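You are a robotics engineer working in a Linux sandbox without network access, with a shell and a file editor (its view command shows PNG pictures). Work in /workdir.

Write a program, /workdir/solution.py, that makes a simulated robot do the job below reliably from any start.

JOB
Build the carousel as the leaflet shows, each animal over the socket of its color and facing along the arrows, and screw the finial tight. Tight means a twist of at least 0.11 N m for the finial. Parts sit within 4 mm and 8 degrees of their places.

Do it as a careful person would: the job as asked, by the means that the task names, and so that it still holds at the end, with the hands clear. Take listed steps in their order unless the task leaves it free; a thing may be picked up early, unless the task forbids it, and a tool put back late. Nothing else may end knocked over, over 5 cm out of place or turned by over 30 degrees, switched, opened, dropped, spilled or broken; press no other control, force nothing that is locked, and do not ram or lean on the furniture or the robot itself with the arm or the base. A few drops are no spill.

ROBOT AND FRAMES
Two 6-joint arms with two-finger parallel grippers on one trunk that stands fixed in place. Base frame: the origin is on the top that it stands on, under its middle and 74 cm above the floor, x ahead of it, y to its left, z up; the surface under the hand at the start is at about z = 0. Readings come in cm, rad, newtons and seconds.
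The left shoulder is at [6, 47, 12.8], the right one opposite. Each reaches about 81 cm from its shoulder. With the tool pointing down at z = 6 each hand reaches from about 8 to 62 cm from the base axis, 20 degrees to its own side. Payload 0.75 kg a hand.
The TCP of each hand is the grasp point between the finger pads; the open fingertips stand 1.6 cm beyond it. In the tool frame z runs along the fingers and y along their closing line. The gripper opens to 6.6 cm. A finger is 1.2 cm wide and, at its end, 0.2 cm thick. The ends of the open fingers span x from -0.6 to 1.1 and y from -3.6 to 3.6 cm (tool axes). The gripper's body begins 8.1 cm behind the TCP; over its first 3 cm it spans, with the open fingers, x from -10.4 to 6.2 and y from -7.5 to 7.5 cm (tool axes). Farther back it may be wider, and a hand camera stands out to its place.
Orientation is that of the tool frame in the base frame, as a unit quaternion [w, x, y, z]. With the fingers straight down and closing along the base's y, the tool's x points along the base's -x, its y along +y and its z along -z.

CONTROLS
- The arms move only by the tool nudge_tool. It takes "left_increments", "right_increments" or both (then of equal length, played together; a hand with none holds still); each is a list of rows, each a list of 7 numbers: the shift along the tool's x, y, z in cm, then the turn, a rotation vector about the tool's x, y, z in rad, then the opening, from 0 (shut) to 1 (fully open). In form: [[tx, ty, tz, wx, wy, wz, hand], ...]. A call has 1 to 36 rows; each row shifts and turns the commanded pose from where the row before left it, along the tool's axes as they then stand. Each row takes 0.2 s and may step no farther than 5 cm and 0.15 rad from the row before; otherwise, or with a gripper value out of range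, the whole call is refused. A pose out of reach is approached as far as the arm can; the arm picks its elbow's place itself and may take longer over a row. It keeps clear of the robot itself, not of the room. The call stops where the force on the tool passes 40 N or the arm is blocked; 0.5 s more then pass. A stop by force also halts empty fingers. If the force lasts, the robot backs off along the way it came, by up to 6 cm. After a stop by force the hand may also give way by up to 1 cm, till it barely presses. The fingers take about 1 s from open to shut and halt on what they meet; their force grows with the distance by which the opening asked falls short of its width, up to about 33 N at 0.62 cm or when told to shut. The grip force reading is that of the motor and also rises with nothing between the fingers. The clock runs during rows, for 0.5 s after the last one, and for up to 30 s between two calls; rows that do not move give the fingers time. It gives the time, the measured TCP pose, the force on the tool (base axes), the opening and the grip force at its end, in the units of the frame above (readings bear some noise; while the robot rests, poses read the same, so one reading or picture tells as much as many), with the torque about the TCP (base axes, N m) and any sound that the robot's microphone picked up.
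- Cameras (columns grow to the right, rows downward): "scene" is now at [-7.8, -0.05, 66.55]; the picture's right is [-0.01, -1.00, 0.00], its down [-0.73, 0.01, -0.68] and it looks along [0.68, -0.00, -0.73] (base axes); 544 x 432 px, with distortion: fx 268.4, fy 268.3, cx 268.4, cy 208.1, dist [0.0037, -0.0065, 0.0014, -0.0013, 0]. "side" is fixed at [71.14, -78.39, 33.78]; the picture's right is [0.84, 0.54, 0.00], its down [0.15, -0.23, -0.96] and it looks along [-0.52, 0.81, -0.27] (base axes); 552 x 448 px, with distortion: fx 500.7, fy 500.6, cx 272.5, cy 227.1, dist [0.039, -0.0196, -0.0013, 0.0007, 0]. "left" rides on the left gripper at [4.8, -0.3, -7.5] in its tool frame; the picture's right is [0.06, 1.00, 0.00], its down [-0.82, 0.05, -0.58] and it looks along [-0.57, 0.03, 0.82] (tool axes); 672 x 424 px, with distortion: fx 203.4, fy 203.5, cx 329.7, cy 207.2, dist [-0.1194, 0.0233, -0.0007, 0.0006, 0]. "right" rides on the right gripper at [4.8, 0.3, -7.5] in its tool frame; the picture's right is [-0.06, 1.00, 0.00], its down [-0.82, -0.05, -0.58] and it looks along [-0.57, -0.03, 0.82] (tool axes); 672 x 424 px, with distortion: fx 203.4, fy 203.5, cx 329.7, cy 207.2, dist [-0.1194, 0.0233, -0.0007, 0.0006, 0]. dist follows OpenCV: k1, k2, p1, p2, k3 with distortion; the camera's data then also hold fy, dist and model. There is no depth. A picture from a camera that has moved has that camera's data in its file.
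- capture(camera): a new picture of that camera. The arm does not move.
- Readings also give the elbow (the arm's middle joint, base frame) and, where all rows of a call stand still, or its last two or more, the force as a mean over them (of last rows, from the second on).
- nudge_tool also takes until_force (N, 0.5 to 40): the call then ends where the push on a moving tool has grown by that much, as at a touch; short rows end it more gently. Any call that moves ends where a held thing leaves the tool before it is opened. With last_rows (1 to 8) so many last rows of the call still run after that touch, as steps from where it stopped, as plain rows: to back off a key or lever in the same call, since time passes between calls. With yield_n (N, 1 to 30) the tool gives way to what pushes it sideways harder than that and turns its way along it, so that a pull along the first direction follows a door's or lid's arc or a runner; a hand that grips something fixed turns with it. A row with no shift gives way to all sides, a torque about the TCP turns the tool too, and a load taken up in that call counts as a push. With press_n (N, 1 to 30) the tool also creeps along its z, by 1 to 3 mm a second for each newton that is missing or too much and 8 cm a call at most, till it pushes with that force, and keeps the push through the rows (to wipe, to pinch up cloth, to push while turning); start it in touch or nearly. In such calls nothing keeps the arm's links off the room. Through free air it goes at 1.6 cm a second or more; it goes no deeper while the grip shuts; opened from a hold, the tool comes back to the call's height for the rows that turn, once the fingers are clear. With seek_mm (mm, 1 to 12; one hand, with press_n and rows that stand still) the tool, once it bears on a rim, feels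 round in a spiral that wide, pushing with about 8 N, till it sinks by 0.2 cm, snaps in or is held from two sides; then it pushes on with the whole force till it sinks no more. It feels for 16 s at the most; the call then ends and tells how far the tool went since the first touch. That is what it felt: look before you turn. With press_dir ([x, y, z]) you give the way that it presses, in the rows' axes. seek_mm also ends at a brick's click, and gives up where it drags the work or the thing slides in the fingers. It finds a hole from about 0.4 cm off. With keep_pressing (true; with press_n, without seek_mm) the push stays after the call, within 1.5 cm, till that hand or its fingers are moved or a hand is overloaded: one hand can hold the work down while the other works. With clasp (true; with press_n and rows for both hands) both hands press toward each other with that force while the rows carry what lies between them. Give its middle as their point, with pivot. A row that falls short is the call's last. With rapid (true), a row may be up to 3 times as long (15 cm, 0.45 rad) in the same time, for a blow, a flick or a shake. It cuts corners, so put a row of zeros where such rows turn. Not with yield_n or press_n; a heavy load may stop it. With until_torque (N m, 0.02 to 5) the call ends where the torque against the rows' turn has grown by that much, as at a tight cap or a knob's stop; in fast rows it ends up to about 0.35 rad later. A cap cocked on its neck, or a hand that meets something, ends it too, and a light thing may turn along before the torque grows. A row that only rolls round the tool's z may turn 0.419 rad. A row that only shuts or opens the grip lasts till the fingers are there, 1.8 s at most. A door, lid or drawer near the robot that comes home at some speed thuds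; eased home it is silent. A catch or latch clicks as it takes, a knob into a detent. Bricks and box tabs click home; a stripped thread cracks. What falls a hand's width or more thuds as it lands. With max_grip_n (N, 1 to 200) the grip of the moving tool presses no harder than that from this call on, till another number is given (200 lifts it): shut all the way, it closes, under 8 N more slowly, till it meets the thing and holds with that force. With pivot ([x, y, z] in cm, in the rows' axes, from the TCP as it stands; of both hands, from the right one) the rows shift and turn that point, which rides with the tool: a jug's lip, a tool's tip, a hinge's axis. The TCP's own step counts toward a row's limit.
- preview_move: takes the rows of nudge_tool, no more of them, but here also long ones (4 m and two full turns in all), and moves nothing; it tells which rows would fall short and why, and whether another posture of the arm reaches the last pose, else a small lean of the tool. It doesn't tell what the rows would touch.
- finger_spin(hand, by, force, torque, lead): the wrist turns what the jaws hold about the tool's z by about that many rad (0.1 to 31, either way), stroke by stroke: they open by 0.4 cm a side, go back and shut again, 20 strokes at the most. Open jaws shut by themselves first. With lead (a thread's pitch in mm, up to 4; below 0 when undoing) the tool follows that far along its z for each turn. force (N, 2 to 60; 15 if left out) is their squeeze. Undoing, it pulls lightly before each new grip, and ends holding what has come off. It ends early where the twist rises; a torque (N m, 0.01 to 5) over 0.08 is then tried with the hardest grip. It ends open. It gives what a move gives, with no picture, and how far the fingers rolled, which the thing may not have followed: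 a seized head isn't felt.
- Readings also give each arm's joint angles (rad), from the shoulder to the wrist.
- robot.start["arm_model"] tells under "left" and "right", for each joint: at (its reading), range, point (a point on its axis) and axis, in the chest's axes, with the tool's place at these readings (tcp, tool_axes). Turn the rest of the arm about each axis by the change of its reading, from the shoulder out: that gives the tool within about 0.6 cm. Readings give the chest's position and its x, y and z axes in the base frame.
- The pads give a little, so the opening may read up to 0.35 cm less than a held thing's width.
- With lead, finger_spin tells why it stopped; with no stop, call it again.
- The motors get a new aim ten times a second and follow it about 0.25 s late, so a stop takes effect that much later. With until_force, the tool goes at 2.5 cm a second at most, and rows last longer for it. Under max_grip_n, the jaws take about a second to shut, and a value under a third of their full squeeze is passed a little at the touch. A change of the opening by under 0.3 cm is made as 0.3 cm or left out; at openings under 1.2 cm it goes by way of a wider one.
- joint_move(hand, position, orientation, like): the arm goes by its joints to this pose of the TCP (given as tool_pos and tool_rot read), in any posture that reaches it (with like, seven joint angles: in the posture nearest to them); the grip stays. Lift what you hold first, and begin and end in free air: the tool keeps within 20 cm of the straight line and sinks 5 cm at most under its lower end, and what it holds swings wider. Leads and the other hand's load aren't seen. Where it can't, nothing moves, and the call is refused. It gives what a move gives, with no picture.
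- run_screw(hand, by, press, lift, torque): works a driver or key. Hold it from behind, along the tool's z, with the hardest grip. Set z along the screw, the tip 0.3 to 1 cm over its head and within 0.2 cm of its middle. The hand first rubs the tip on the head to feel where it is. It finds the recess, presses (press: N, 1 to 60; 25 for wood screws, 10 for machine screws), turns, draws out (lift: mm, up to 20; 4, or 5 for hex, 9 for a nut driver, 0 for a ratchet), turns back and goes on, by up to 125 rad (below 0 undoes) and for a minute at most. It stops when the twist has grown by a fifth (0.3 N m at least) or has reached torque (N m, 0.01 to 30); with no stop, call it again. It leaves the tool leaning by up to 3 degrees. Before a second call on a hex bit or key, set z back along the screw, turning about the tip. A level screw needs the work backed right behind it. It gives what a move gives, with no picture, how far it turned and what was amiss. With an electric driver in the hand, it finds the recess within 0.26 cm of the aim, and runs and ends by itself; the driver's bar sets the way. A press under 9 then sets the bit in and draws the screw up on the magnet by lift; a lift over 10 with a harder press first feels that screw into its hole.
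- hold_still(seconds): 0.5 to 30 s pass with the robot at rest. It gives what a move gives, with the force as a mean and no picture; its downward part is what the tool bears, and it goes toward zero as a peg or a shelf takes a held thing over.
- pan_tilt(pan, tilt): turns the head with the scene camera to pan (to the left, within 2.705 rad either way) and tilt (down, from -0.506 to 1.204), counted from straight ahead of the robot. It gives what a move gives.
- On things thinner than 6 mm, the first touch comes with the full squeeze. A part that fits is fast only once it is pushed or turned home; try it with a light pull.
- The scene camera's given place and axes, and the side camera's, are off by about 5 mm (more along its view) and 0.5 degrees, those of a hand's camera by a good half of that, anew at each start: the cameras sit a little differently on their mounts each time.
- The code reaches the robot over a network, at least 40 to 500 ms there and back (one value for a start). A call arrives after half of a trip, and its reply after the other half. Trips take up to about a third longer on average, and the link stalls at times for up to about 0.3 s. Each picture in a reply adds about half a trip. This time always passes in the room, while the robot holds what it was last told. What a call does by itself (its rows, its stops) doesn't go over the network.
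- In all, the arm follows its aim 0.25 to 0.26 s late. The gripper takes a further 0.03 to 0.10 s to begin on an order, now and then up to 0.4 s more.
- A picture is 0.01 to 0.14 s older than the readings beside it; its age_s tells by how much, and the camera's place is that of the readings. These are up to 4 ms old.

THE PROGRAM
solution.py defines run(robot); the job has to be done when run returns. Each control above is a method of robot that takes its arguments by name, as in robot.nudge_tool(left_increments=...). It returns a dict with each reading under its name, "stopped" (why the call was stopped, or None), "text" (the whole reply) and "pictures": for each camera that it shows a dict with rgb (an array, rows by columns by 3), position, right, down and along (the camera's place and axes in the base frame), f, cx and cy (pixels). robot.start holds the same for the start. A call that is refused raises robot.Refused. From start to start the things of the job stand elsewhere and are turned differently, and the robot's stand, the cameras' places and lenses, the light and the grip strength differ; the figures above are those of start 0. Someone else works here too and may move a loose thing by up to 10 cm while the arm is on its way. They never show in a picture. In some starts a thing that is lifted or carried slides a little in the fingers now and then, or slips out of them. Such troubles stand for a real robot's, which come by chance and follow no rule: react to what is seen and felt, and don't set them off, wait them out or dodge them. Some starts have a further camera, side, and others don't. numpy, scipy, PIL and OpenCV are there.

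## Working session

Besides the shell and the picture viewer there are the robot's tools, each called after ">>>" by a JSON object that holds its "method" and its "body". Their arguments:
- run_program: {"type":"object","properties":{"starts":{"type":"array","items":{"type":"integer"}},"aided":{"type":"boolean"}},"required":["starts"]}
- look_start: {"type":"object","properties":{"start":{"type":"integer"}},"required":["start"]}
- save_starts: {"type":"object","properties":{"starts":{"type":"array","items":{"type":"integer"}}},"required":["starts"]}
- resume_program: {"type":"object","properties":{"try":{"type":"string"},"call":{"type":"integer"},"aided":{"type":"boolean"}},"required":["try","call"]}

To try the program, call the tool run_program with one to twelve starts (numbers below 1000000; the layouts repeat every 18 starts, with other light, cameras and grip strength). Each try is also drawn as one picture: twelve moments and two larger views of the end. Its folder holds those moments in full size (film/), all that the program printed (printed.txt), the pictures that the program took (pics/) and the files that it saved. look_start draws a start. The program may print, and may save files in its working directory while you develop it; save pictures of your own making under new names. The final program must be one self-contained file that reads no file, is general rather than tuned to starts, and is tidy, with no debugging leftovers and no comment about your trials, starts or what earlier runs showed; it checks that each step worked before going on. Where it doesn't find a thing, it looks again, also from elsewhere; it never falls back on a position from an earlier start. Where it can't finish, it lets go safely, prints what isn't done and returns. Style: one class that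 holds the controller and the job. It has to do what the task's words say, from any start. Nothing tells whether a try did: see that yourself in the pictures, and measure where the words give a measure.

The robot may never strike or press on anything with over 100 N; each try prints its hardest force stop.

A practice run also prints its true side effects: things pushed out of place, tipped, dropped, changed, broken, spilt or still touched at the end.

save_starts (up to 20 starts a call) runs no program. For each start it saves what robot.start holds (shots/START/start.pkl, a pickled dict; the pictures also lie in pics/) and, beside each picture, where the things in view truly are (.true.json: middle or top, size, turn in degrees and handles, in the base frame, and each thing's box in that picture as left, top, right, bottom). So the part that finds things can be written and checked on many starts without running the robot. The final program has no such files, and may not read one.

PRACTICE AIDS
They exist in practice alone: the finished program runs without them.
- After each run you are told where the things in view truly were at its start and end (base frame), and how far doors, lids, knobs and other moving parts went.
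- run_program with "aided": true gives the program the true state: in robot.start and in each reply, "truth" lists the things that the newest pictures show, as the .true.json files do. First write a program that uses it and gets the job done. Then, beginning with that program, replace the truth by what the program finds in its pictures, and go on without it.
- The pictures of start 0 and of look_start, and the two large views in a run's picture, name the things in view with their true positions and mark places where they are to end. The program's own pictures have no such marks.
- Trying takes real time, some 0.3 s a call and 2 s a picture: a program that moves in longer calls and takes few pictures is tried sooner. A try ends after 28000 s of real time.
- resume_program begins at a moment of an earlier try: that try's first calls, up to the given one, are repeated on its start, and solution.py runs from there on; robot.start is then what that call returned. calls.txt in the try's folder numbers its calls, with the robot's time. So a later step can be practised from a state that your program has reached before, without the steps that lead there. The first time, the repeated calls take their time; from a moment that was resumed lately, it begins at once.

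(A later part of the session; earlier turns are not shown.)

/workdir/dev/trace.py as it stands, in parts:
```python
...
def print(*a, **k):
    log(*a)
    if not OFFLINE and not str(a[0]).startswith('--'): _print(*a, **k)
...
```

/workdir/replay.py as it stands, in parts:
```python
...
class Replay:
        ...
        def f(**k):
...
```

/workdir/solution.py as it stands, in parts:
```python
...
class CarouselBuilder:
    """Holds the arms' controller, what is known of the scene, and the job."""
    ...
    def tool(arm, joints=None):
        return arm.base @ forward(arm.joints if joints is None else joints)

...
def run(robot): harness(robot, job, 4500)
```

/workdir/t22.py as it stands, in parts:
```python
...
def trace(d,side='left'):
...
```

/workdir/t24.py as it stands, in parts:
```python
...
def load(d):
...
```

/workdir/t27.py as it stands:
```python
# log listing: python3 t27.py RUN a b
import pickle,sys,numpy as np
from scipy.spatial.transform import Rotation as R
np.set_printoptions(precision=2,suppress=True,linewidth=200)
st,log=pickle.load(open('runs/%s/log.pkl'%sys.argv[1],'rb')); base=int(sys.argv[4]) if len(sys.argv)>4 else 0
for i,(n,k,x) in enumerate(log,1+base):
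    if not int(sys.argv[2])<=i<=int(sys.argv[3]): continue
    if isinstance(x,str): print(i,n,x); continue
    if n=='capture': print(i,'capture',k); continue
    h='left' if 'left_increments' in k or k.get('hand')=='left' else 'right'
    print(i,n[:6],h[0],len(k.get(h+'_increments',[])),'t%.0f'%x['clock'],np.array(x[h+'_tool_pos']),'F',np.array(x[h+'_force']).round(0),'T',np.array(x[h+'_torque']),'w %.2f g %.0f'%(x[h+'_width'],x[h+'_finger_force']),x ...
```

View /workdir/v/a.png

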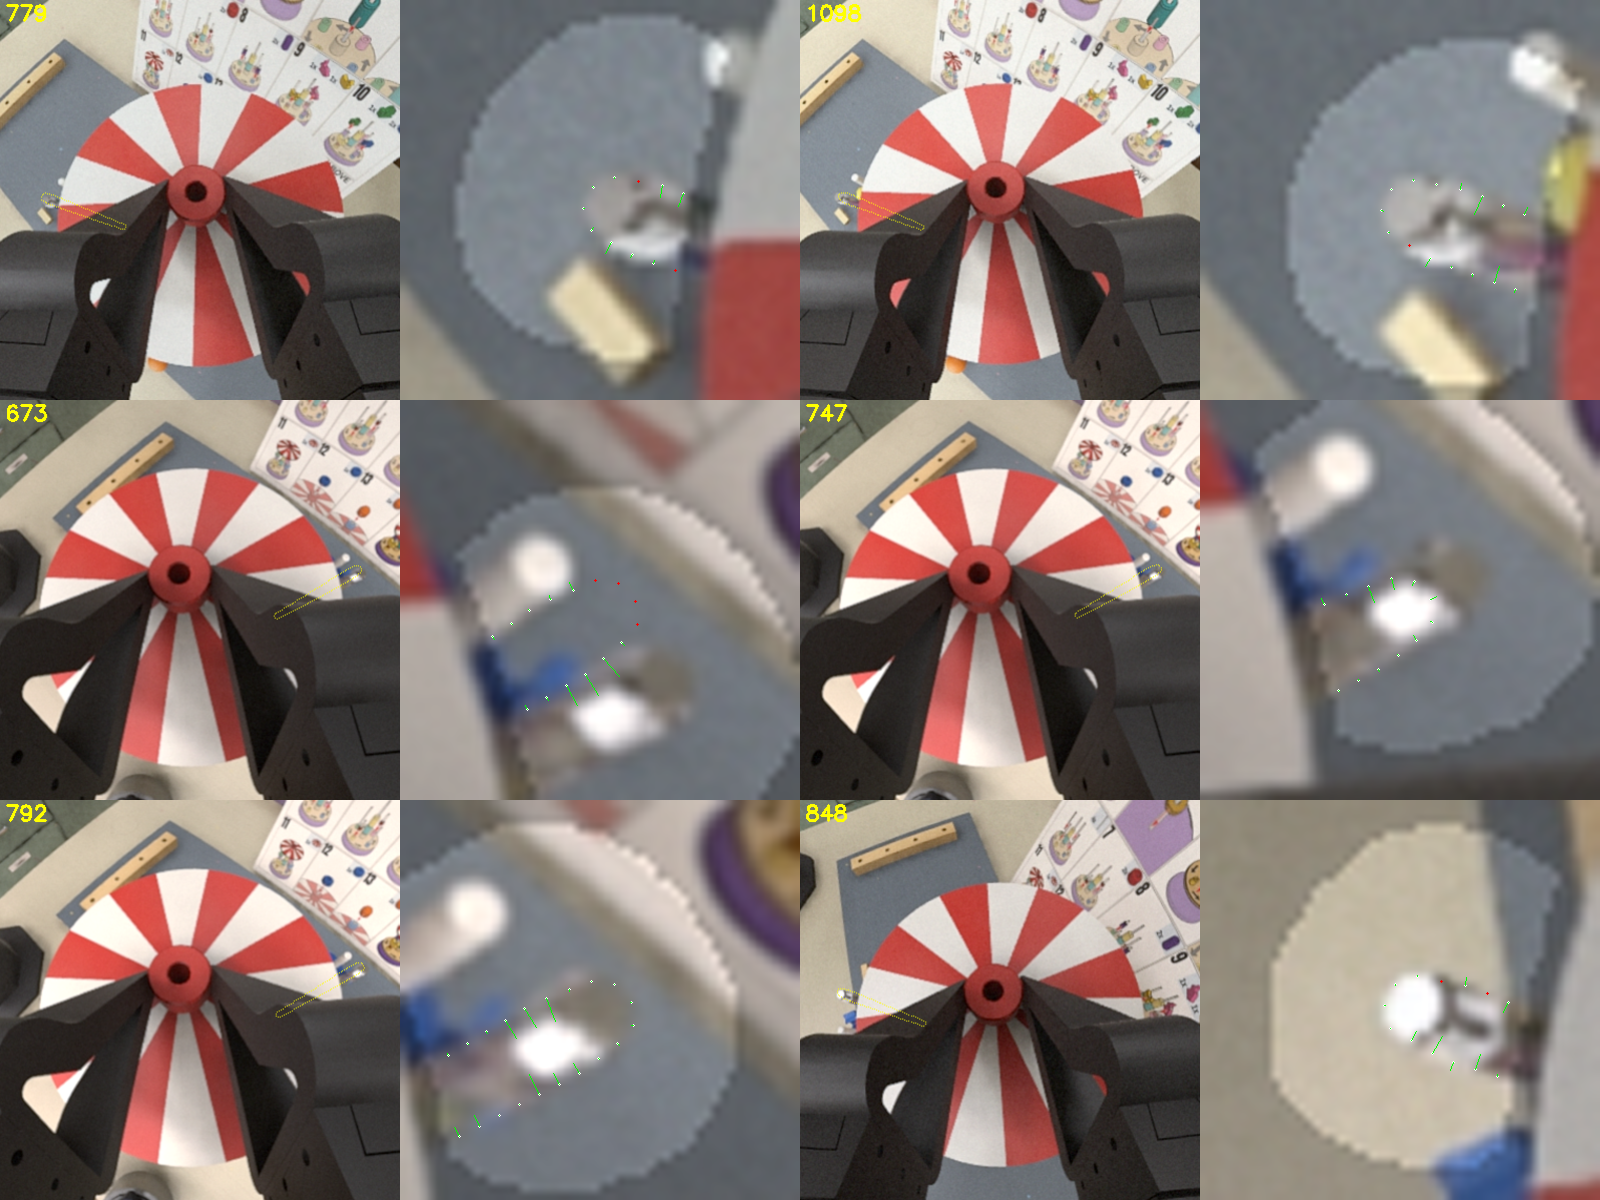

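```bash
cd /workdir; cat > t41.py <<'E'
# entry statistics from traces
import sys,re,collections,numpy as np
S=collections.defaultdict(list); part=[]
for r in [a for a in sys.argv[1:] if a!='v']:
    name=None; dabs=0
    for l in open('runs/%s/trace.txt'%r):
        m=re.match(r'-- (.*) \S+ call',l)
        if m: name=m.group(1)
        if l.startswith('  mouth'): mouth=np.array(re.findall(r'-?\d+\.\d+',l),float)
        if l.startswith('  enter') and name!='finial':
            P=np.array(re.findall(r'-?\d+\.\d+',l),float).reshape(-1,3); i=0; ok='True' in l
            while i<len(P):
                dabs+=1
                if P[i,2]<-3 and i+1<len(P):
                    if not(ok and i+2==len(P)): part.append('%s %s %s'%(r[9:],name,P[i:i+2].tolist()))
                    i+=2
                else: i+=1
            if ok: S[name].append((dabs,mouth[:2]+P[-2,:2],mouth[:2])); dabs=0
for n,v in S.items(): print('%-12s'%n,' '.join(str(d) for d,_,_ in v))
for n in ('canopy','crown ring','yellow drum'): print(n,'in at',[a.round(1).tolist() for _,a,_ in S[n]],'\n     sighted',[a.round(1).tolist() for _,_,a in S[n]])
print(len(part),'partial'); 
if 'v' in sys.argv: print('\n'.join(part))
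E
python3 t41.py v 023_start{0,4,9,3,12,16}
```

```text
washer       1 1 5 2 1 2
platform     8 3 4 1 2 1
teal drum    1 1 1 1 1 2
yellow drum  2 1 1 4 1 2
pole         1 6 2 1 2 2 3 1 2 2 1 3 2 1 1 1 1 1 1 6 2 4 1 6
short bead   1 2 1 1 1 1 4 1 2 2 10 1
long bead    1 1 4 1 3 1 6 4 3 1 1 2
rabbit       5 1 1 1 1 2
duck         3 1 5 1 2 1
snail        2 2 7 2 9 5
whale        1 1 1 1 1 3 2
canopy       48 2 3 12 19 5
crown ring   7 1 2 2 3 7
canopy in at [[-0.1, 0.6], [-1.9, -0.4], [0.1, -2.2], [1.8, -3.3], [1.2, -1.8], [0.0, -2.0]] 
     sighted [[-2.6, 2.0], [-2.7, -0.2], [-1.9, -1.6], [2.3, -2.7], [1.2, -3.6], [-0.6, -1.1]]
crown ring in at [[-1.2, -0.1], [-1.0, 0.5], [0.0, 1.5], [2.5, -0.4], [1.4, -1.5], [-0.6, 0.2]] 
     sighted [[-1.1, 0.5], [-0.7, -0.9], [0.3, 1.5], [1.4, -0.3], [-0.1, -1.9], [0.9, 0.1]]
yellow drum in at [[0.6, -1.2], [0.2, -1.5], [-0.9, -0.9], [0.0, -2.0], [-0.8, 0.2], [-0.9, -2.2]] 
     sighted [[0.8, 0.1], [-0.0, -1.0], [-1.6, 0.1], [1.8, -0.8], [-1.2, 1.4], [-0.6, -1.4]]
37 partial
0 platform [[-0.2, -0.5, -5.2], [-0.0, -0.4, -6.1]]
0 platform [[0.6, -0.1, -5.9], [1.5, -0.5, -6.0]]
0 platform [[0.1, -0.7, -6.2], [0.2, -0.8, -6.1]]
0 yellow drum [[-0.7, -0.8, -6.0], [-0.4, -1.3, -6.8]]
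0 canopy [[1.0, -2.2, -6.5], [1.2, -1.8, -6.7]]
0 canopy [[1.2, -1.5, -5.5], [1.4, -0.7, -6.6]]
0 canopy [[1.4, -2.1, -6.8], [1.4, -2.1, -6.9]]
0 canopy [[1.1, -1.5, -6.7], [1.3, -1.3, -6.8]]
0 canopy [[1.3, -2.0, -4.3], [1.5, -1.6, -7.1]]
0 canopy [[0.7, 1.7, -4.6], [1.3, 2.4, -5.9]]
0 crown ring [[1.2, -0.9, -7.1], [1.3, -0.9, -7.1]]
0 crown ring [[0.9, -0.4, -6.2], [1.1, -0.7, -7.2]]
0 crown ring [[-0.7, -1.0, -7.0], [-0.5, -0.9, -7.0]]
0 crown ring [[1.1, 0.1, -4.3], [1.1, 0.4, -7.1]]
4 platform [[0.6, -0.1, -7.0], [0.6, -0.3, -7.1]]
4 platform [[0.6, -0.4, -5.0], [1.5, -0.9, -7.3]]
9 washer [[-0.6, -0.3, -6.0], [-0.4, -0.4, -7.0]]
9 washer [[0.5, 0.3, -6.2], [0.4, 0.1, -6.7]]
9 washer [[1.4, -1.0, -6.6], [1.3, -1.0, -6.9]]
9 washer [[-0.9, 0.4, -6.2], [-0.8, 0.4, -7.0]]
9 platform [[0.3, -0.7, -6.9], [0.4, -1.0, -6.8]]
9 platform [[0.6, -0.5, -6.3], [0.7, -0.9, -6.6]]
9 platform [[1.0, -0.9, -6.7], [1.0, -1.1, -6.9]]
9 pole [[0.7, 1.2, -4.5], [0.5, 1.5, -6.4]]
9 long bead [[1.2, -0.4, -4.0], [0.7, -0.7, -7.2]]
9 duck [[-0.3, -1.0, -4.1], [-0.3, -1.1, -7.3]]
3 washer [[-1.0, 0.2, -4.8], [-0.7, -0.7, -6.3]]
3 yellow drum [[-1.9, -1.2, -5.5], [-1.7, -1.3, -7.3]]
3 yellow drum [[-0.4, 0.1, -3.3], [0.3, -0.1, -7.0]]
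3 long bead [[0.1, -1.2, -6.1], [-0.2, -1.1, -6.9]]
16 washer [[0.5, -0.5, -7.1], [0.6, -0.9, -7.2]]
16 short bead [[-0.0, -1.3, -5.6], [0.3, -0.9, -6.1]]
16 short bead [[-2.1, 1.1, -4.7], [-1.8, 0.7, -6.6]]
16 short bead [[-1.5, -1.3, -5.0], [-1.3, -1.5, -6.9]]
16 whale [[1.0, 1.1, -3.5], [1.0, 0.8, -5.8]]
16 canopy [[0.1, -2.4, -4.2], [0.6, -1.8, -6.9]]
16 canopy [[-0.4, -1.0, -6.5], [-0.2, -0.8, -6.6]]
```

```bash
cd /workdir; grep -n -B5 -A2 -e 'short of its goal' -e 'in the way' runs/023_start3/trace.txt | cut -c1-180; echo; grep -n -B7 -A5 -e 'not show' -e 'in the way' runs/023_start16/trace.txt | cut -c1-180; echo; grep -B6 -A12 'held thing left' runs/023_start4/trace.txt | cut -c1-180
```

```text
180-  verify long bead [3.8 0.1 0.3 0.2 -0.2 -1.0] sh 0.83 cov [0.47 0.82]
181--- rabbit pink call 514 t 848.5
182- sweep 515
183- examine 520 rabbit -> rabbit [-15.4 36.7 0.1] lean 0
184- plan left cost 7.4 w 1.6 tilt 45 at [-15.4 36.7 0.1] lean 0 rest [0.5 23.5 1.2]
185:Setback: the left arm stopped: short of its goal
186-  anchor 522  
187--- rabbit pink call 523 t 871.9
188- sweep 524
189- plan left cost 7.6 w 1.6 tilt 38 at [-15.4 36.7 0.1] lean 0 rest [0.5 23.5 1.2]
190:Setback: the left arm stopped: short of its goal
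191-  anchor 530  
192--- rabbit pink call 531 t 884.6
193- sweep 532
194- plan left cost 9.4 w 1.6 tilt 45 at [-15.4 36.7 0.1] lean 0 rest [0.5 23.5 1.2]
195:Setback: the left arm stopped: short of its goal
196-  anchor 536  
197--- rabbit pink call 537 t 897.0
--
313-  release 877 [0.25 -0.01 19.01] F [4 6 4]
314-  verify crown ring [0.1 -1.3 -1.9 -0.0 0.0 -1.3] sh 0.88 cov [0.83 0.87]
315--- finial None call 880 t 1436.5
316- sweep 881
317- plan left cost 2.3 w 2.9 tilt 15 at [-14.2 -16.0 0.1] lean 0 
318:Setback: something is in the way of the left hand
319--- finial None call 889 t 1453.6
320- sweep 890
321- plan left cost 4.3 w 2.9 tilt 15 at [-14.2 -16.0 0.1] lean 0 
322:Setback: something is in the way of the left hand
323--- finial None call 895 t 1458.6
324- sweep 896
325- plan left cost 4.7 w 2.9 tilt 30 at [-14.2 -16.0 0.1] lean 0 
326:Setback: something is in the way of the left hand
327--- finial None call 902 t 1464.6
328- sweep 903

204-  enter True [0.1 0.3 -6.0] [-0.6 0.2 -11.9]
205-  release 635 [0.08 5.51 7.30] F [0 -1 4]
206-  platform [-179.3 0.8 -1.6] 
207-  verify duck [-0.6 1.2 1.3 -0.4 0.0 -0.1] sh 0.78 cov [0.68 0.96]
208--- snail green call 638 t 1012.8
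209- examine 644 canopy -> canopy [9.0 -22.1 1.3] lean 0
210- plan left cost 1.5 w 1.6 tilt 38 at [-7.3 -15.1 1.2] lean 0 
211:Setback: something is in the way of the left hand
212--- snail green call 650 t 1039.9
213- plan right cost 3.2 w 1.6 tilt 30 at [-7.3 -15.1 1.2] lean 0 
214-  feel 666 [1.6 0.8 0.2 0.2 -0.8 0.3] sh 0.83 w 1.53
215--- snail green call 666 t 1060.7
216-  feel 668 [-0.0 0.1 -0.0 0.1 -0.1 -0.0] sh 0.81 w 1.53
--
244-  platform [-175.0 0.3 -1.4] 
245-  verify whale [-0.0 0.0 0.0 0.0 0.0 0.0] sh 0.00 cov [0.68 0.04]
246-  platform [-176.5 0.5 -1.2] 
247-  verify whale [0.5 -1.3 -2.4 -0.1 0.0 -9.3] sh 0.11 cov [0.96 0.28]
248-  platform [-176.0 1.0 -1.5] 
249-  verify whale [0.1 2.5 2.4 -0.1 0.0 -7.2] sh 0.08 cov [0.71 0.41]
250- examine 765 whale -> whale [-3.1 -0.6 4.7] lean 0
251:Setback: the whale does not show in its place
252--- whale blue call 766 t 1212.7
253- examine 773 finial -> None [2.7 6.3 1.2] lean 0
254- plan left cost 12.0 w 5.2 tilt 52 at [-3.1 -0.6 4.7] lean 0 rest [-20.5 5.5 0.0]
255-  feel 787 [-1.2 -0.1 -1.1 0.4 -0.7 -0.4] sh 0.47 w 4.93
256-  feel 789 [-0.1 0.0 0.9 0.1 3.6 -0.2] sh 0.65 w 4.93

  enter True [-0.1 -1.2 -5.2] [0.2 -1.4 -8.2]
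  release 75 [0.03 0.01 5.33] F [1 -1 3]
  verify washer [-1.1 -0.2 -4.2 0.0 -0.1 -0.4] sh 0.78 cov [0.86 0.66]
-- platform None call 78 t 145.9
 examine 83 platform -> platform [9.0 22.1 1.2] lean 0
 plan left cost 2.7 w 2.8 tilt 45 at [9.0 22.1 1.2] lean 0 
Setback: the left arm stopped: stopped in row 4 (left hand): the held thing left the tool; the commanded pose is now the measured one
  anchor 92 stopped in row 4 (left hand): the held thing left the tool; the comman 
-- platform None call 93 t 173.7
Setback: the platform has slipped out of the hand
-- platform None call 96 t 184.1
 examine 104 platform -> platform [8.9 22.0 1.3] lean 0
 plan left cost 2.7 w 2.8 tilt 45 at [8.9 22.0 1.3] lean 0 
  feel 112 [-0.2 0.6 0.4 -0.1 0.7 0.0] sh 0.73 w 2.94
-- platform None call 112 t 217.5
  feel 115 [-0.0 0.1 0.3 0.1 0.1 0.0] sh 0.72 w 2.94
  mouth [-2.1 2.4 0.0] sh 0.63
  feel 118 [0.0 0.1 0.0 0.0 -0.1 -0.0] sh 0.67 w 2.94
  feel 134 [0.0 -0.0 -0.0 -0.0 -0.0 0.0] sh 0.67 w 2.94
  enter True [0.6 -0.1 -7.0] [0.6 -0.3 -7.1] [0.6 -0.4 -5.0] [1.5 -0.9 -7.3] [1.1 -0.8 -6.6] [0.8 -0.9 -12.8]
```

```bash
cd /workdir; python3 t27.py 023_start3 519 540 | cut -c1-330; echo; python3 t27.py 023_start3 882 912 | cut -c1-200; echo; python3 t27.py 023_start16 645 650 | cut -c1-200; sed -n 228,244p runs/023_start16/trace.txt | cut -c1-200; sed -n 256,275p runs/023_start16/trace.txt | cut -c1-200
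```

```text
519 nudge_ l 29 t862 [15.79 34.69 11.54] F [ 1. -2.  3.] T [ 0.1  -0.05 -0.01] w 6.60 g 0   
520 capture {'camera': 'left'}
521 nudge_ l 26 t870 [19.89 41.73 10.29] F [2. 1. 3.] T [-0.1   0.15  0.  ] w 4.20 g 0   clock: 870.0
left_tool_pos: [19.89, 41.73, 10.29]
left_tool_rot: [0.151, 0.834, 0.394, -0.355]
left_force: [1.5, 1.0, 2.7]
left_torque: [-0.1, 0.15, 0
522 joint_ l 0 t871 [19.79 41.84 10.26] F [ 2.  2. -4.] T [ 0.03 -0.04  0.03] w 4.20 g 0   
523 nudge_ l 2 t872 [19.82 41.87 12.89] F [-1.  0. -5.] T [ 0.14 -0.1  -0.03] w 4.20 g 0   
524 capture {'camera': 'scene'}
525 nudge_ l 23 t879 [19.98 41.68  6.96] F [1. 0. 3.] T [-0.12  0.15 -0.01] w 4.20 g 0   
526 capture {'camera': 'left'}
527 nudge_ l 2 t881 [20.02 41.53  4.3 ] F [1. 1. 4.] T [-0.02  0.14 -0.11] w 2.90 g 0   
528 nudge_ l 3 t882 [20.06 41.58  2.39] F [2. 1. 3.] T [-0.03  0.17 -0.08] w 2.90 g 0   
529 nudge_ l 1 t883 [20.05 41.58  2.38] F [2. 1. 3.] T [-0.05  0.15 -0.15] w 2.90 g 0   clock: 882.8
left_tool_pos: [20.05, 41.58, 2.38]
left_tool_rot: [-0.298, -0.404, 0.855, -0.131]
left_force: [2.0, 1.2, 3.2]
left_torque: [-0.05, 0.15,
530 joint_ l 0 t884 [20.14 41.64  2.28] F [ 3.  1. -0.] T [-0.02  0.17 -0.04] w 2.90 g 0   
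531 nudge_ l 2 t885 [19.98 41.63  4.81] F [-2.  1. -6.] T [-0.01 -0.19  0.09] w 2.90 g 0   
532 capture {'camera': 'scene'}
533 nudge_ l 32 t894 [19.86 41.27  7.56] F [2. 0. 2.] T [ 0.02  0.08 -0.12] w 4.20 g 0   
534 capture {'camera': 'left'}
535 nudge_ l 2 t895 [19.68 41.24  4.88] F [1. 2. 3.] T [-0.03  0.18 -0.12] w 2.90 g 0   clock: 895.1
left_tool_pos: [19.68, 41.24, 4.88]
left_tool_rot: [0.154, 0.834, 0.392, -0.357]
left_force: [1.4, 1.6, 3.4]
left_torque: [-0.03, 0.18, -
536 joint_ l 0 t896 [19.72 41.25  4.82] F [2. 1. 0.] T [-0.06  0.14 -0.04] w 2.90 g 0   
537 nudge_ l 2 t897 [19.58 41.26  7.35] F [-1. -1. -6.] T [ 0.   -0.16  0.09] w 2.90 g 0   
538 capture {'camera': 'scene'}
539 nudge_ l 23 t904 [20.03 41.54  7.09] F [ 5.  1. -1.] T [-0.15  0.19 -0.04] w 4.20 g 0   
540 capture {'camera': 'left'}

882 nudge_ r 18 t1441 [ 26.95 -46.29  25.69] F [3. 0. 3.] T [ 0.11 -0.25  0.01] w 4.12 g 0   
883 nudge_ l 31 t1448 [ 21.59 -11.31   6.43] F [ 0. -2.  3.] T [0.05 0.13 0.04] w 5.50 g 0   
884 capture {'camera': 'left'}
885 nudge_ l 2 t1450 [ 20.02 -11.61   5.06] F [  3. -20.  -0.] T [0.11 0.07 0.02] w 4.20 g 0   
886 nudge_ l 1 t1451 [ 20.18 -11.53   5.13] F [  3. -15.  -2.] T [0.1  0.11 0.04] w 4.20 g 0   
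887 nudge_ l 1 t1452 [ 19.97 -11.55   5.07] F [  2. -12.  -2.] T [ 0.13 -0.06  0.06] w 4.20 g 0   
888 nudge_ l 1 t1452 [ 20.07 -11.56   5.14] F [-0. -1. -3.] T [-0.04  0.1   0.01] w 4.20 g 0   
889 nudge_ l 3 t1454 [ 20.22 -12.19   9.49] F [-0.  5. -1.] T [ 0.07 -0.07  0.04] w 4.20 g 0   
890 capture {'camera': 'scene'}
891 nudge_ l 1 t1455 [ 20.13 -11.89   8.64] F [-0. -2. -1.] T [-0.17 -0.1  -0.04] w 5.50 g 0   
892 capture {'camera': 'left'}
893 nudge_ l 2 t1456 [ 20.21 -11.67   5.66] F [  3. -16.   1.] T [0.13 0.11 0.01] w 4.20 g 0   
894 nudge_ l 1 t1457 [ 20.06 -11.72   5.53] F [  3. -17.   1.] T [ 0.17 -0.03  0.01] w 4.20 g 0   
895 nudge_ l 3 t1459 [ 20.17 -12.34   9.85] F [-2. 12. -4.] T [-0.13 -0.1  -0.03] w 4.20 g 0   
896 capture {'camera': 'scene'}
897 nudge_ l 5 t1461 [ 19.91 -12.24   8.2 ] F [-0. 17. -2.] T [-0.11  0.08 -0.07] w 5.50 g 0   
898 capture {'camera': 'left'}
899 nudge_ l 2 t1462 [ 19.64 -12.15   4.65] F [  2. -24.  -2.] T [ 0.14 -0.1   0.04] w 4.20 g 0   
900 nudge_ l 1 t1463 [ 19.88 -12.05   4.87] F [ 0.  4. -4.] T [-0.2   0.11 -0.06] w 4.20 g 0   
901 nudge_ l 1 t1464 [ 19.69 -12.15   4.78] F [ 1. -8. -3.] T [-0.12 -0.12 -0.07] w 4.20 g 0   
902 nudge_ l 2 t1465 [ 19.8  -12.96   8.14] F [-1. 13. -1.] T [-0.1   0.1  -0.05] w 4.20 g 0   
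903 capture {'camera': 'scene'}
904 joint_ l 0 t1466 [ 17.61 -13.73   7.89] F [  1. -10.   0.] T [0.11 0.12 0.05] w 4.20 g 0   
905 nudge_ l 8 t1468 [ 17.81 -10.77   7.23] F [  1. -13.  -2.] T [ 0.12 -0.04  0.  ] w 5.50 g 0   
906 capture {'camera': 'left'}
907 nudge_ l 3 t1470 [ 20.09 -10.5    4.83] F [-2. 10.  0.] T [ 0.19 -0.04  0.  ] w 4.20 g 0   
908 nudge_ l 1 t1470 [ 19.82 -10.72   4.52] F [-2. 10.  1.] T [0.12 0.05 0.06] w 4.20 g 0   
909 nudge_ l 2 t1472 [ 20.03 -10.55   4.58] F [-1.  3. -4.] T [-0.18 -0.11  0.01] w 4.20 g 0   
910 nudge_ l 5 t1473 [ 20.02 -10.81   2.77] F [ 2. -2.  4.] T [0.18 0.1  0.08] w 4.20 g 0   
911 nudge_ l 1 t1474 [ 19.75 -10.57   2.45] F [ 1. -2.  3.] T [-0.18 -0.05 -0.05] w 4.20 g 0   
912 nudge_ l 2 t1475 [ 19.79 -10.55   2.44] F [-3.  9.  1.] T [0.02 0.08 0.02] w 4.17 g 0   

645 nudge_ r 22 t1031 [ 28.06 -47.28  26.39] F [ 3. -0.  4.] T [ 0.06  0.22 -0.02] w 6.60 g 0   
646 nudge_ l 28 t1037 [ 26.67 -10.89   6.76] F [ 0. -4.  3.] T [0.11 0.1  0.07] w 4.15 g 0   
647 capture {'camera': 'left'}
648 nudge_ l 2 t1038 [ 26.   -10.25   3.72] F [  4. -19.  -2.] T [0.16 0.06 0.11] w 2.86 g 0   
649 nudge_ l 1 t1039 [ 25.83 -10.24   3.83] F [ 1. -1. -6.] T [-0.2  -0.04 -0.09] w 2.86 g 0   
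650 nudge_ l 2 t1040 [ 25.8  -10.37   6.13] F [ 0. -1. -5.] T [-0.18 -0.09 -0.07] w 2.86 g 0   
  enter True [-0.4 -0.8 -6.9] [-0.4 -0.2 -8.4]
  release 708 [6.08 -0.17 9.08] F [1 2 3]
  platform [-179.5 1.4 -2.4] 
  verify snail [0.1 -0.7 0.9 -0.2 0.3 -1.1] sh 0.89 cov [0.63 0.80]
-- whale blue call 711 t 1129.1
 plan left cost 3.7 w 5.2 tilt 38 at [-17.1 24.8 -0.1] lean 0 
  feel 726 [-0.1 -0.0 0.3 -0.2 0.5 0.7] sh 0.80 w 4.95
-- whale blue call 726 t 1147.7
  feel 728 [-0.2 -0.0 0.3 0.1 0.3 0.2] sh 0.74 w 4.95
  platform [-179.5 1.4 -2.4] 
  mouth [-2.2 1.0 0.0] sh 0.64
  feel 730 [-0.0 0.0 0.0 0.1 0.1 -0.0] sh 0.75 w 4.95
  feel 748 [1.4 -0.2 -0.5 0.2 0.2 0.1] sh 0.33 w 4.67
  enter True [-0.1 1.4 -2.8] [1.0 1.1 -3.5] [1.0 0.8 -5.8] [1.6 0.6 -7.2] [2.7 -0.0 -8.8]
  release 749 [-5.63 -0.37 10.04] F [0 2 -0]
  anchor 751  
  platform [-175.0 0.3 -1.4] 
  feel 789 [-0.1 0.0 0.9 0.1 3.6 -0.2] sh 0.65 w 4.93
  release 791 [-20.66 5.38 -0.02] F [-1 0 8]
 examine 797 whale -> whale [-20.7 5.5 -0.1] lean 0
-- whale blue call 797 t 1262.9
 plan left cost 1.2 w 1.6 tilt 38 at [-20.7 5.5 -0.1] lean 0 
  feel 805 [-0.3 0.4 0.1 0.1 1.0 -0.1] sh 0.74 w 1.55
-- whale blue call 805 t 1271.9
  feel 808 [0.1 0.0 -0.1 -0.1 0.9 0.2] sh 0.78 w 1.55
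  platform [-176.0 1.0 -1.5] 
  mouth [-1.2 1.5 -0.0] sh 0.83
  feel 810 [-0.1 0.1 0.3 0.0 0.4 -0.1] sh 0.79 w 1.55
  feel 824 [-0.2 -0.0 0.6 -0.0 1.2 0.1] sh 0.75 w 1.55
  enter True [-1.3 1.7 -1.5] [0.5 0.4 -6.3] [1.5 0.8 -12.3]
  release 825 [-5.64 -0.50 8.85] F [1 -1 4]
  platform [-176.0 1.0 -1.5] 
  verify whale [-1.3 0.6 0.5 0.1 -0.5 0.4] sh 0.88 cov [0.66 0.82]
-- canopy None call 828 t 1307.6
  platform [-177.1 1.7 -0.7] 
  verify rabbit [-0.4 -0.7 -0.3 -0.2 -0.2 -4.3] sh 0.57 cov [0.50 0.77]
  platform [-176.9 1.1 -0.9] 
```

```bash
cd /workdir; python3 - <<'E'
import pickle,numpy as np
np.set_printoptions(precision=3,suppress=True,linewidth=200)
st,log=pickle.load(open('runs/023_start3/log.pkl','rb'))
for c in (521,529,535):
    x=log[c-1][2]; print(c,[l for l in x['text'].split('\n') if 'reach' in l or 'short' in l],x['left_joint angles'])
for c in (883,885,886,887,888,893,894,899,900,901,907,910): x=log[c-1][2]; print(c,np.array(x['left_joint angles']),np.array(log[c-1][1]['left_increments']).sum(0)[:6],[l for l in x['text'].split('\n') if 'reach' in l])
st,log=pickle.load(open('runs/023_start16/log.pkl','rb'))
for c in (646,648,649): x=log[c-1][2]; print(c,np.array(x['left_joint angles']),np.array(log[c-1][1]['left_increments']).sum(0)[:6])
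E
grep -h -B1 'enter True' runs/023_start*/trace.txt | grep feel | awk '{print $(NF-2), $NF}' | sort -n | head -24 | tr '\n' ';'
```

```text
521 ["left hand out of reach, approached as far as the arm can: row 26 (row 26: the arm would meet the robot's body; short by 2.8 cm and 0.0 rad)"] [-0.225, -0.169, 0.0, 2.429, 0.426, 1.573, -2.641]
529 ["left hand out of reach, approached as far as the arm can: row 1 (row 1: the arm would meet the robot's body; short by 0.4 cm and 0.017 rad)"] [-0.173, -0.014, 0.0, 2.557, 0.433, 1.18, 0.422]
535 ["left hand out of reach, approached as far as the arm can: row 2 (row 2: the arm would meet the robot's body; short by 0.5 cm and 0.0 rad)"] [-0.211, -0.007, 0.0, 2.506, 0.45, 1.356, -2.738]
883 [ 1.358  0.888  0.     0.723 -0.154  1.367 -2.281] [-54.71   15.884  26.166   0.238  -0.065   3.639] []
885 [ 1.393  0.857  0.     0.833 -0.182  1.264 -2.215] [-0.985  1.098 -0.419 -0.032  0.052 -0.02 ] []
886 [ 1.393  0.853  0.     0.838 -0.19   1.258 -2.206] [ 0.071 -0.051 -0.     0.003  0.004 -0.002] []
887 [ 1.393  0.853  0.     0.84  -0.178  1.258 -2.217] [-0.253  0.181 -0.002 -0.009 -0.013  0.011] []
888 [ 1.393  0.853  0.     0.84  -0.185  1.258 -2.211] [ 0.284 -0.208 -0.003  0.01   0.014 -0.013] []
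893 [ 1.393  0.852  0.     0.826 -0.19   1.269 -2.201] [-0.833 -0.3    2.77   0.005  0.008 -0.007] []
894 [ 1.393  0.852  0.     0.829 -0.183  1.262 -2.211] [-0.279  0.186  0.023 -0.009 -0.014  0.017] []
899 [ 1.501  1.018  0.     0.597 -0.496  1.464 -1.564] [-1.308 -0.204  1.672 -0.02  -0.019 -0.034] []
900 [ 1.501  1.014  0.     0.6   -0.511  1.468 -1.576] [ 0.397  0.035 -0.031 -0.001  0.022  0.019] []
901 [ 1.501  1.014  0.     0.6   -0.499  1.464 -1.571] [-0.349 -0.012 -0.003  0.001 -0.017 -0.017] []
907 [ 1.372  0.607  0.     1.372 -0.202  0.665 -2.676] [-0.737 -2.068  3.603  0.019 -0.022 -0.008] []
910 [ 1.379  0.642  0.     1.388 -0.243  0.609 -2.616] [-2.474  0.054  3.185  0.008 -0.019  0.008] []
646 [ 1.407  0.932  0.     0.728 -0.595  1.347 -1.707] [-68.566  10.053  14.787  -0.181   0.192   3.225]
648 [ 1.419  0.918  0.     0.86  -0.621  1.258 -1.618] [-1.121 -0.325  0.358 -0.027  0.011 -0.024]
649 [ 1.419  0.916  0.     0.857 -0.611  1.265 -1.621] [ 0.306  0.283 -0.661 -0.005 -0.01  -0.004]
0.33 4.67;0.39 2.86;0.41 2.88;0.42 1.76;0.45 1.68;0.46 1.54;0.46 1.71;0.48 1.68;0.49 1.80;0.50 1.68;0.50 1.69;0.51 1.69;0.52 1.68;0.52 1.76;0.53 1.52;0.53 1.56;0.54 1.54;0.54 1.68;0.55 1.69;0.55 2.85;0.56 1.68;0.58 1.55;0.59 1.80;0.59 2.48;
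```

```bash
cd /workdir; cat > t42.py <<'E'
# replay a run, printing the controller's state: python3 t42.py RUN a b
import sys,importlib.util,io,contextlib,numpy as np
from replay import Replay
d='runs/'+sys.argv[1]; a,z=map(int,sys.argv[2:4])
sp=importlib.util.spec_from_file_location('old',d+'/solution.py'); M=importlib.util.module_from_spec(sp); sp.loader.exec_module(M)
G=M.CarouselBuilder.glide; f=lambda v:'['+' '.join('%4.0f'%(1000*x) for x in v)+']'
def glide(b,arm,path,*p,**k):
    s=arm.sag.copy(); j=arm.joints.copy()
    try: G(b,arm,path,*p,**k)
    finally:
        c=M.BASE_CALL+len(b.robot.log); g=np.atleast_2d(path)[-1]
        if a<=c<=z: print(c,'want',f(g-j),'miss',f(arm.joints-g),'lag',f(arm.reading-arm.command),'sag',f(arm.sag),'mm',((b.tool(arm)-b.tool(arm,g))[:3,3]*10).round(1),file=sys.stderr)
M.CarouselBuilder.glide=glide; M.guard=lambda s:None
R=Replay(d); R.log=R.log[:z]; M.OFFLINE=True; M.CarouselBuilder.finish=lambda b:None
with contextlib.redirect_stdout(io.StringIO()): M.run(R)
E
python3 t42.py 023_start3 883 912 2>&1 & python3 t42.py 023_start16 646 650 > /tmp/o 2>&1; wait; cat /tmp/o
```

```text
883 want [-1363 1625 -1387  171   36 2287] miss [  36   52  -66  -27   26   51] lag [  48   48 -102  -17   65   17] sag [  40   40  -40  -11   40   11] mm [ 17.4  -0.7 -11.1]
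885 want [ -37  -42  147   32 -115  -71] miss [   4   11  -35   -5   10    3] lag [  47   64  -83  -21   56   21] sag [  40   40  -40  -15   40   15] mm [ 2.4 -4.9  4.9]
886 want [  -4  -11   35    5  -10   -3] miss [   4    7  -29    5    7   -5] lag [  47   60  -77  -17   53   16] sag [  40   40  -40  -11   40   10] mm [ 3.9 -4.1  5.7]
887 want [  -4   -7   29   -5   -7    5] miss [   4    7  -29   -7    8    8] lag [  47   60  -77  -11   54   12] sag [  40   40  -40  -17   40   18] mm [ 1.9 -4.3  5. ]
888 want [  -4   -7   29    7   -8   -8] miss [   3    6  -29   -0    7   -0] lag [  47   59  -77  -24   53   24] sag [  40   40  -40  -18   40   18] mm [ 2.9 -4.4  5.7]
889 want [   0  -13  -60   -4   71   15] miss [  -0   13  -84   -0   48    4] lag [  47   66 -116  -12   82   16] sag [  40   40  -40  -18   40   22] mm [ 1.3 -6.6 18.5]
891 want [  -2  -17   92   -0  -36    0] miss [   3   18  -67   -3   28   -1] lag [  46   71 -115  -15   74   15] sag [  40   40  -40  -18   40   22] mm [ 2.6 -6.7 11. ]
893 want [  -4   -8  149    8 -118  -19] miss [   3    2  -38    6   12  -11] lag [  47   56  -86  -19   58   17] sag [  40   40  -40  -13   40   11] mm [ 4.2 -5.6 11.1]
894 want [  -3   -2   38   -6  -12   11] miss [   3    4  -38   -2    9   -0] lag [  47   57  -86   -8   55    4] sag [  40   40  -40  -14   40   10] mm [ 2.7 -6.1  9.8]
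895 want [   0  -11  -62   -4   72   15] miss [  -0    9  -74   -2   39    4] lag [  47   62 -106  -10   73    9] sag [  40   40  -40  -16   40   15] mm [ 0.9 -6.5 18.2]
897 want [-110  132 -112  325  153 -615] miss [   2   55 -135    7   55   35] lag [  46   82 -167  -16   89   56] sag [  40   40  -40  -10   40   40] mm [ 3.2 -7.5  9.2]
899 want [  -3  -53  231   -2 -139  -85] miss [   3   32  -76  -11   20   -2] lag [  46   85 -124  -15   66   44] sag [  40   40  -40  -21   40   38] mm [ 0.8 -7.7  3.5]
900 want [  -3  -32   76   11  -20    2] miss [   2   31  -77    6   27   10] lag [  46   84 -125  -21   73   42] sag [  40   40  -40  -15   40   40] mm [ 3.1 -6.7  5.8]
901 want [  -2  -31   77   -6  -27  -10] miss [   3   32  -80   -7   24    5] lag [  46   85 -128  -16   70   51] sag [  40   40  -40  -22   40   40] mm [ 1.2 -7.7  4.9]
902 want [   0   -2  -80   -3   71   40] miss [  -0   84 -193    4   80   34] lag [   0    0    0    0    0    0] sag [  40   40  -40  -22   40   40] mm [ 0.9 -8.1  8.6]
905 want [ 123 -520 1001 -299 -874 1031] miss [ -41  -15   43   26  -38  -50] lag [  -4   38   -5   10    8  -16] sag [  -1   25    3    4    2  -10] mm [-22.1  -0.7  -3.4]
907 want [  40   51    0   -5  -39   22] miss [   6   -7    3  -18    0   26] lag [   2    5   15   -8    8   11] sag [   5   18    7  -14    2   17] mm [1.1 1.  2.5]
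908 want [  -6    7   -3   18   -0  -26] miss [  -6    2    1   15   -6  -17] lag [   3    7   16   -5    2    6] sag [  -0   20    8    1    2   -0] mm [-1.6 -1.2 -0.6]
909 want [   6   -2   -1  -15    6   17] miss [   1    2   -6   -4   11    5] lag [  -3   35   10    3    7   -2] sag [   1   22    2   -3   13    4] mm [ 0.5  0.5 -0. ]
910 want [  -1   28   24   20  -58  -25] miss [  -0   -1   -1    5   -9  -11] lag [   4    8   -7   -4   10   -1] sag [   0   21    1    2    4   -7] mm [ 0.3 -2.   1.9]
911 want [   0    1    1   -5    9   11] miss [  -1    0    2  -13   -0   17] lag [   3    9   -5   -5   -2    4] sag [   0   21    3  -11    4   10] mm [-2.3  0.4 -1.4]
912 want [   1   -0   -2   13    0  -17] miss [  -6    0    4   15   -0  -18] lag [  -9    9   15   -1   -2   -2] sag [  -6   21    7    5    4   -8] mm [-1.9  0.6 -1.4]
912 want [   6   -0   -4  -15    0   18] miss [  -6    0    4   15   -0  -18] lag [  -9    9   15   -1   -2   -2] sag [  -6   21    7    5    4   -8] mm [-1.9  0.6 -1.4]
646 want [-1414 1654 -1386  645   64 1702] miss [  12   40  -53  -10   18   26] lag [   9   32  -49  -18   20   20] sag [   5   40  -40  -12   14   14] mm [ 6.3 -2.  -7.9]
648 want [ -12  -23  122   24  -83  -84] miss [  -0    8   13    5   -7   -5] lag [   9   61  -35  -13   13   15] sag [   5   40  -27   -7    7    9] mm [ 0.1  1.8 -8. ]
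649 want [   0   -8  -13   -5    7    5] miss [  -1    3   14   -4   -5   -4] lag [   8   56   -6   -5   -5   -1] sag [   5   40  -14  -11    1    5] mm [-1.6  1.9 -7. ]
650 want [  -0  -22  -43  -10   51   41] miss [   0   12  -19   -6   12   14] lag [   8   65  -24  -11    7   13] sag [   5   40  -32  -17   13   19] mm [-0.5 -0.6 -2.1]
```

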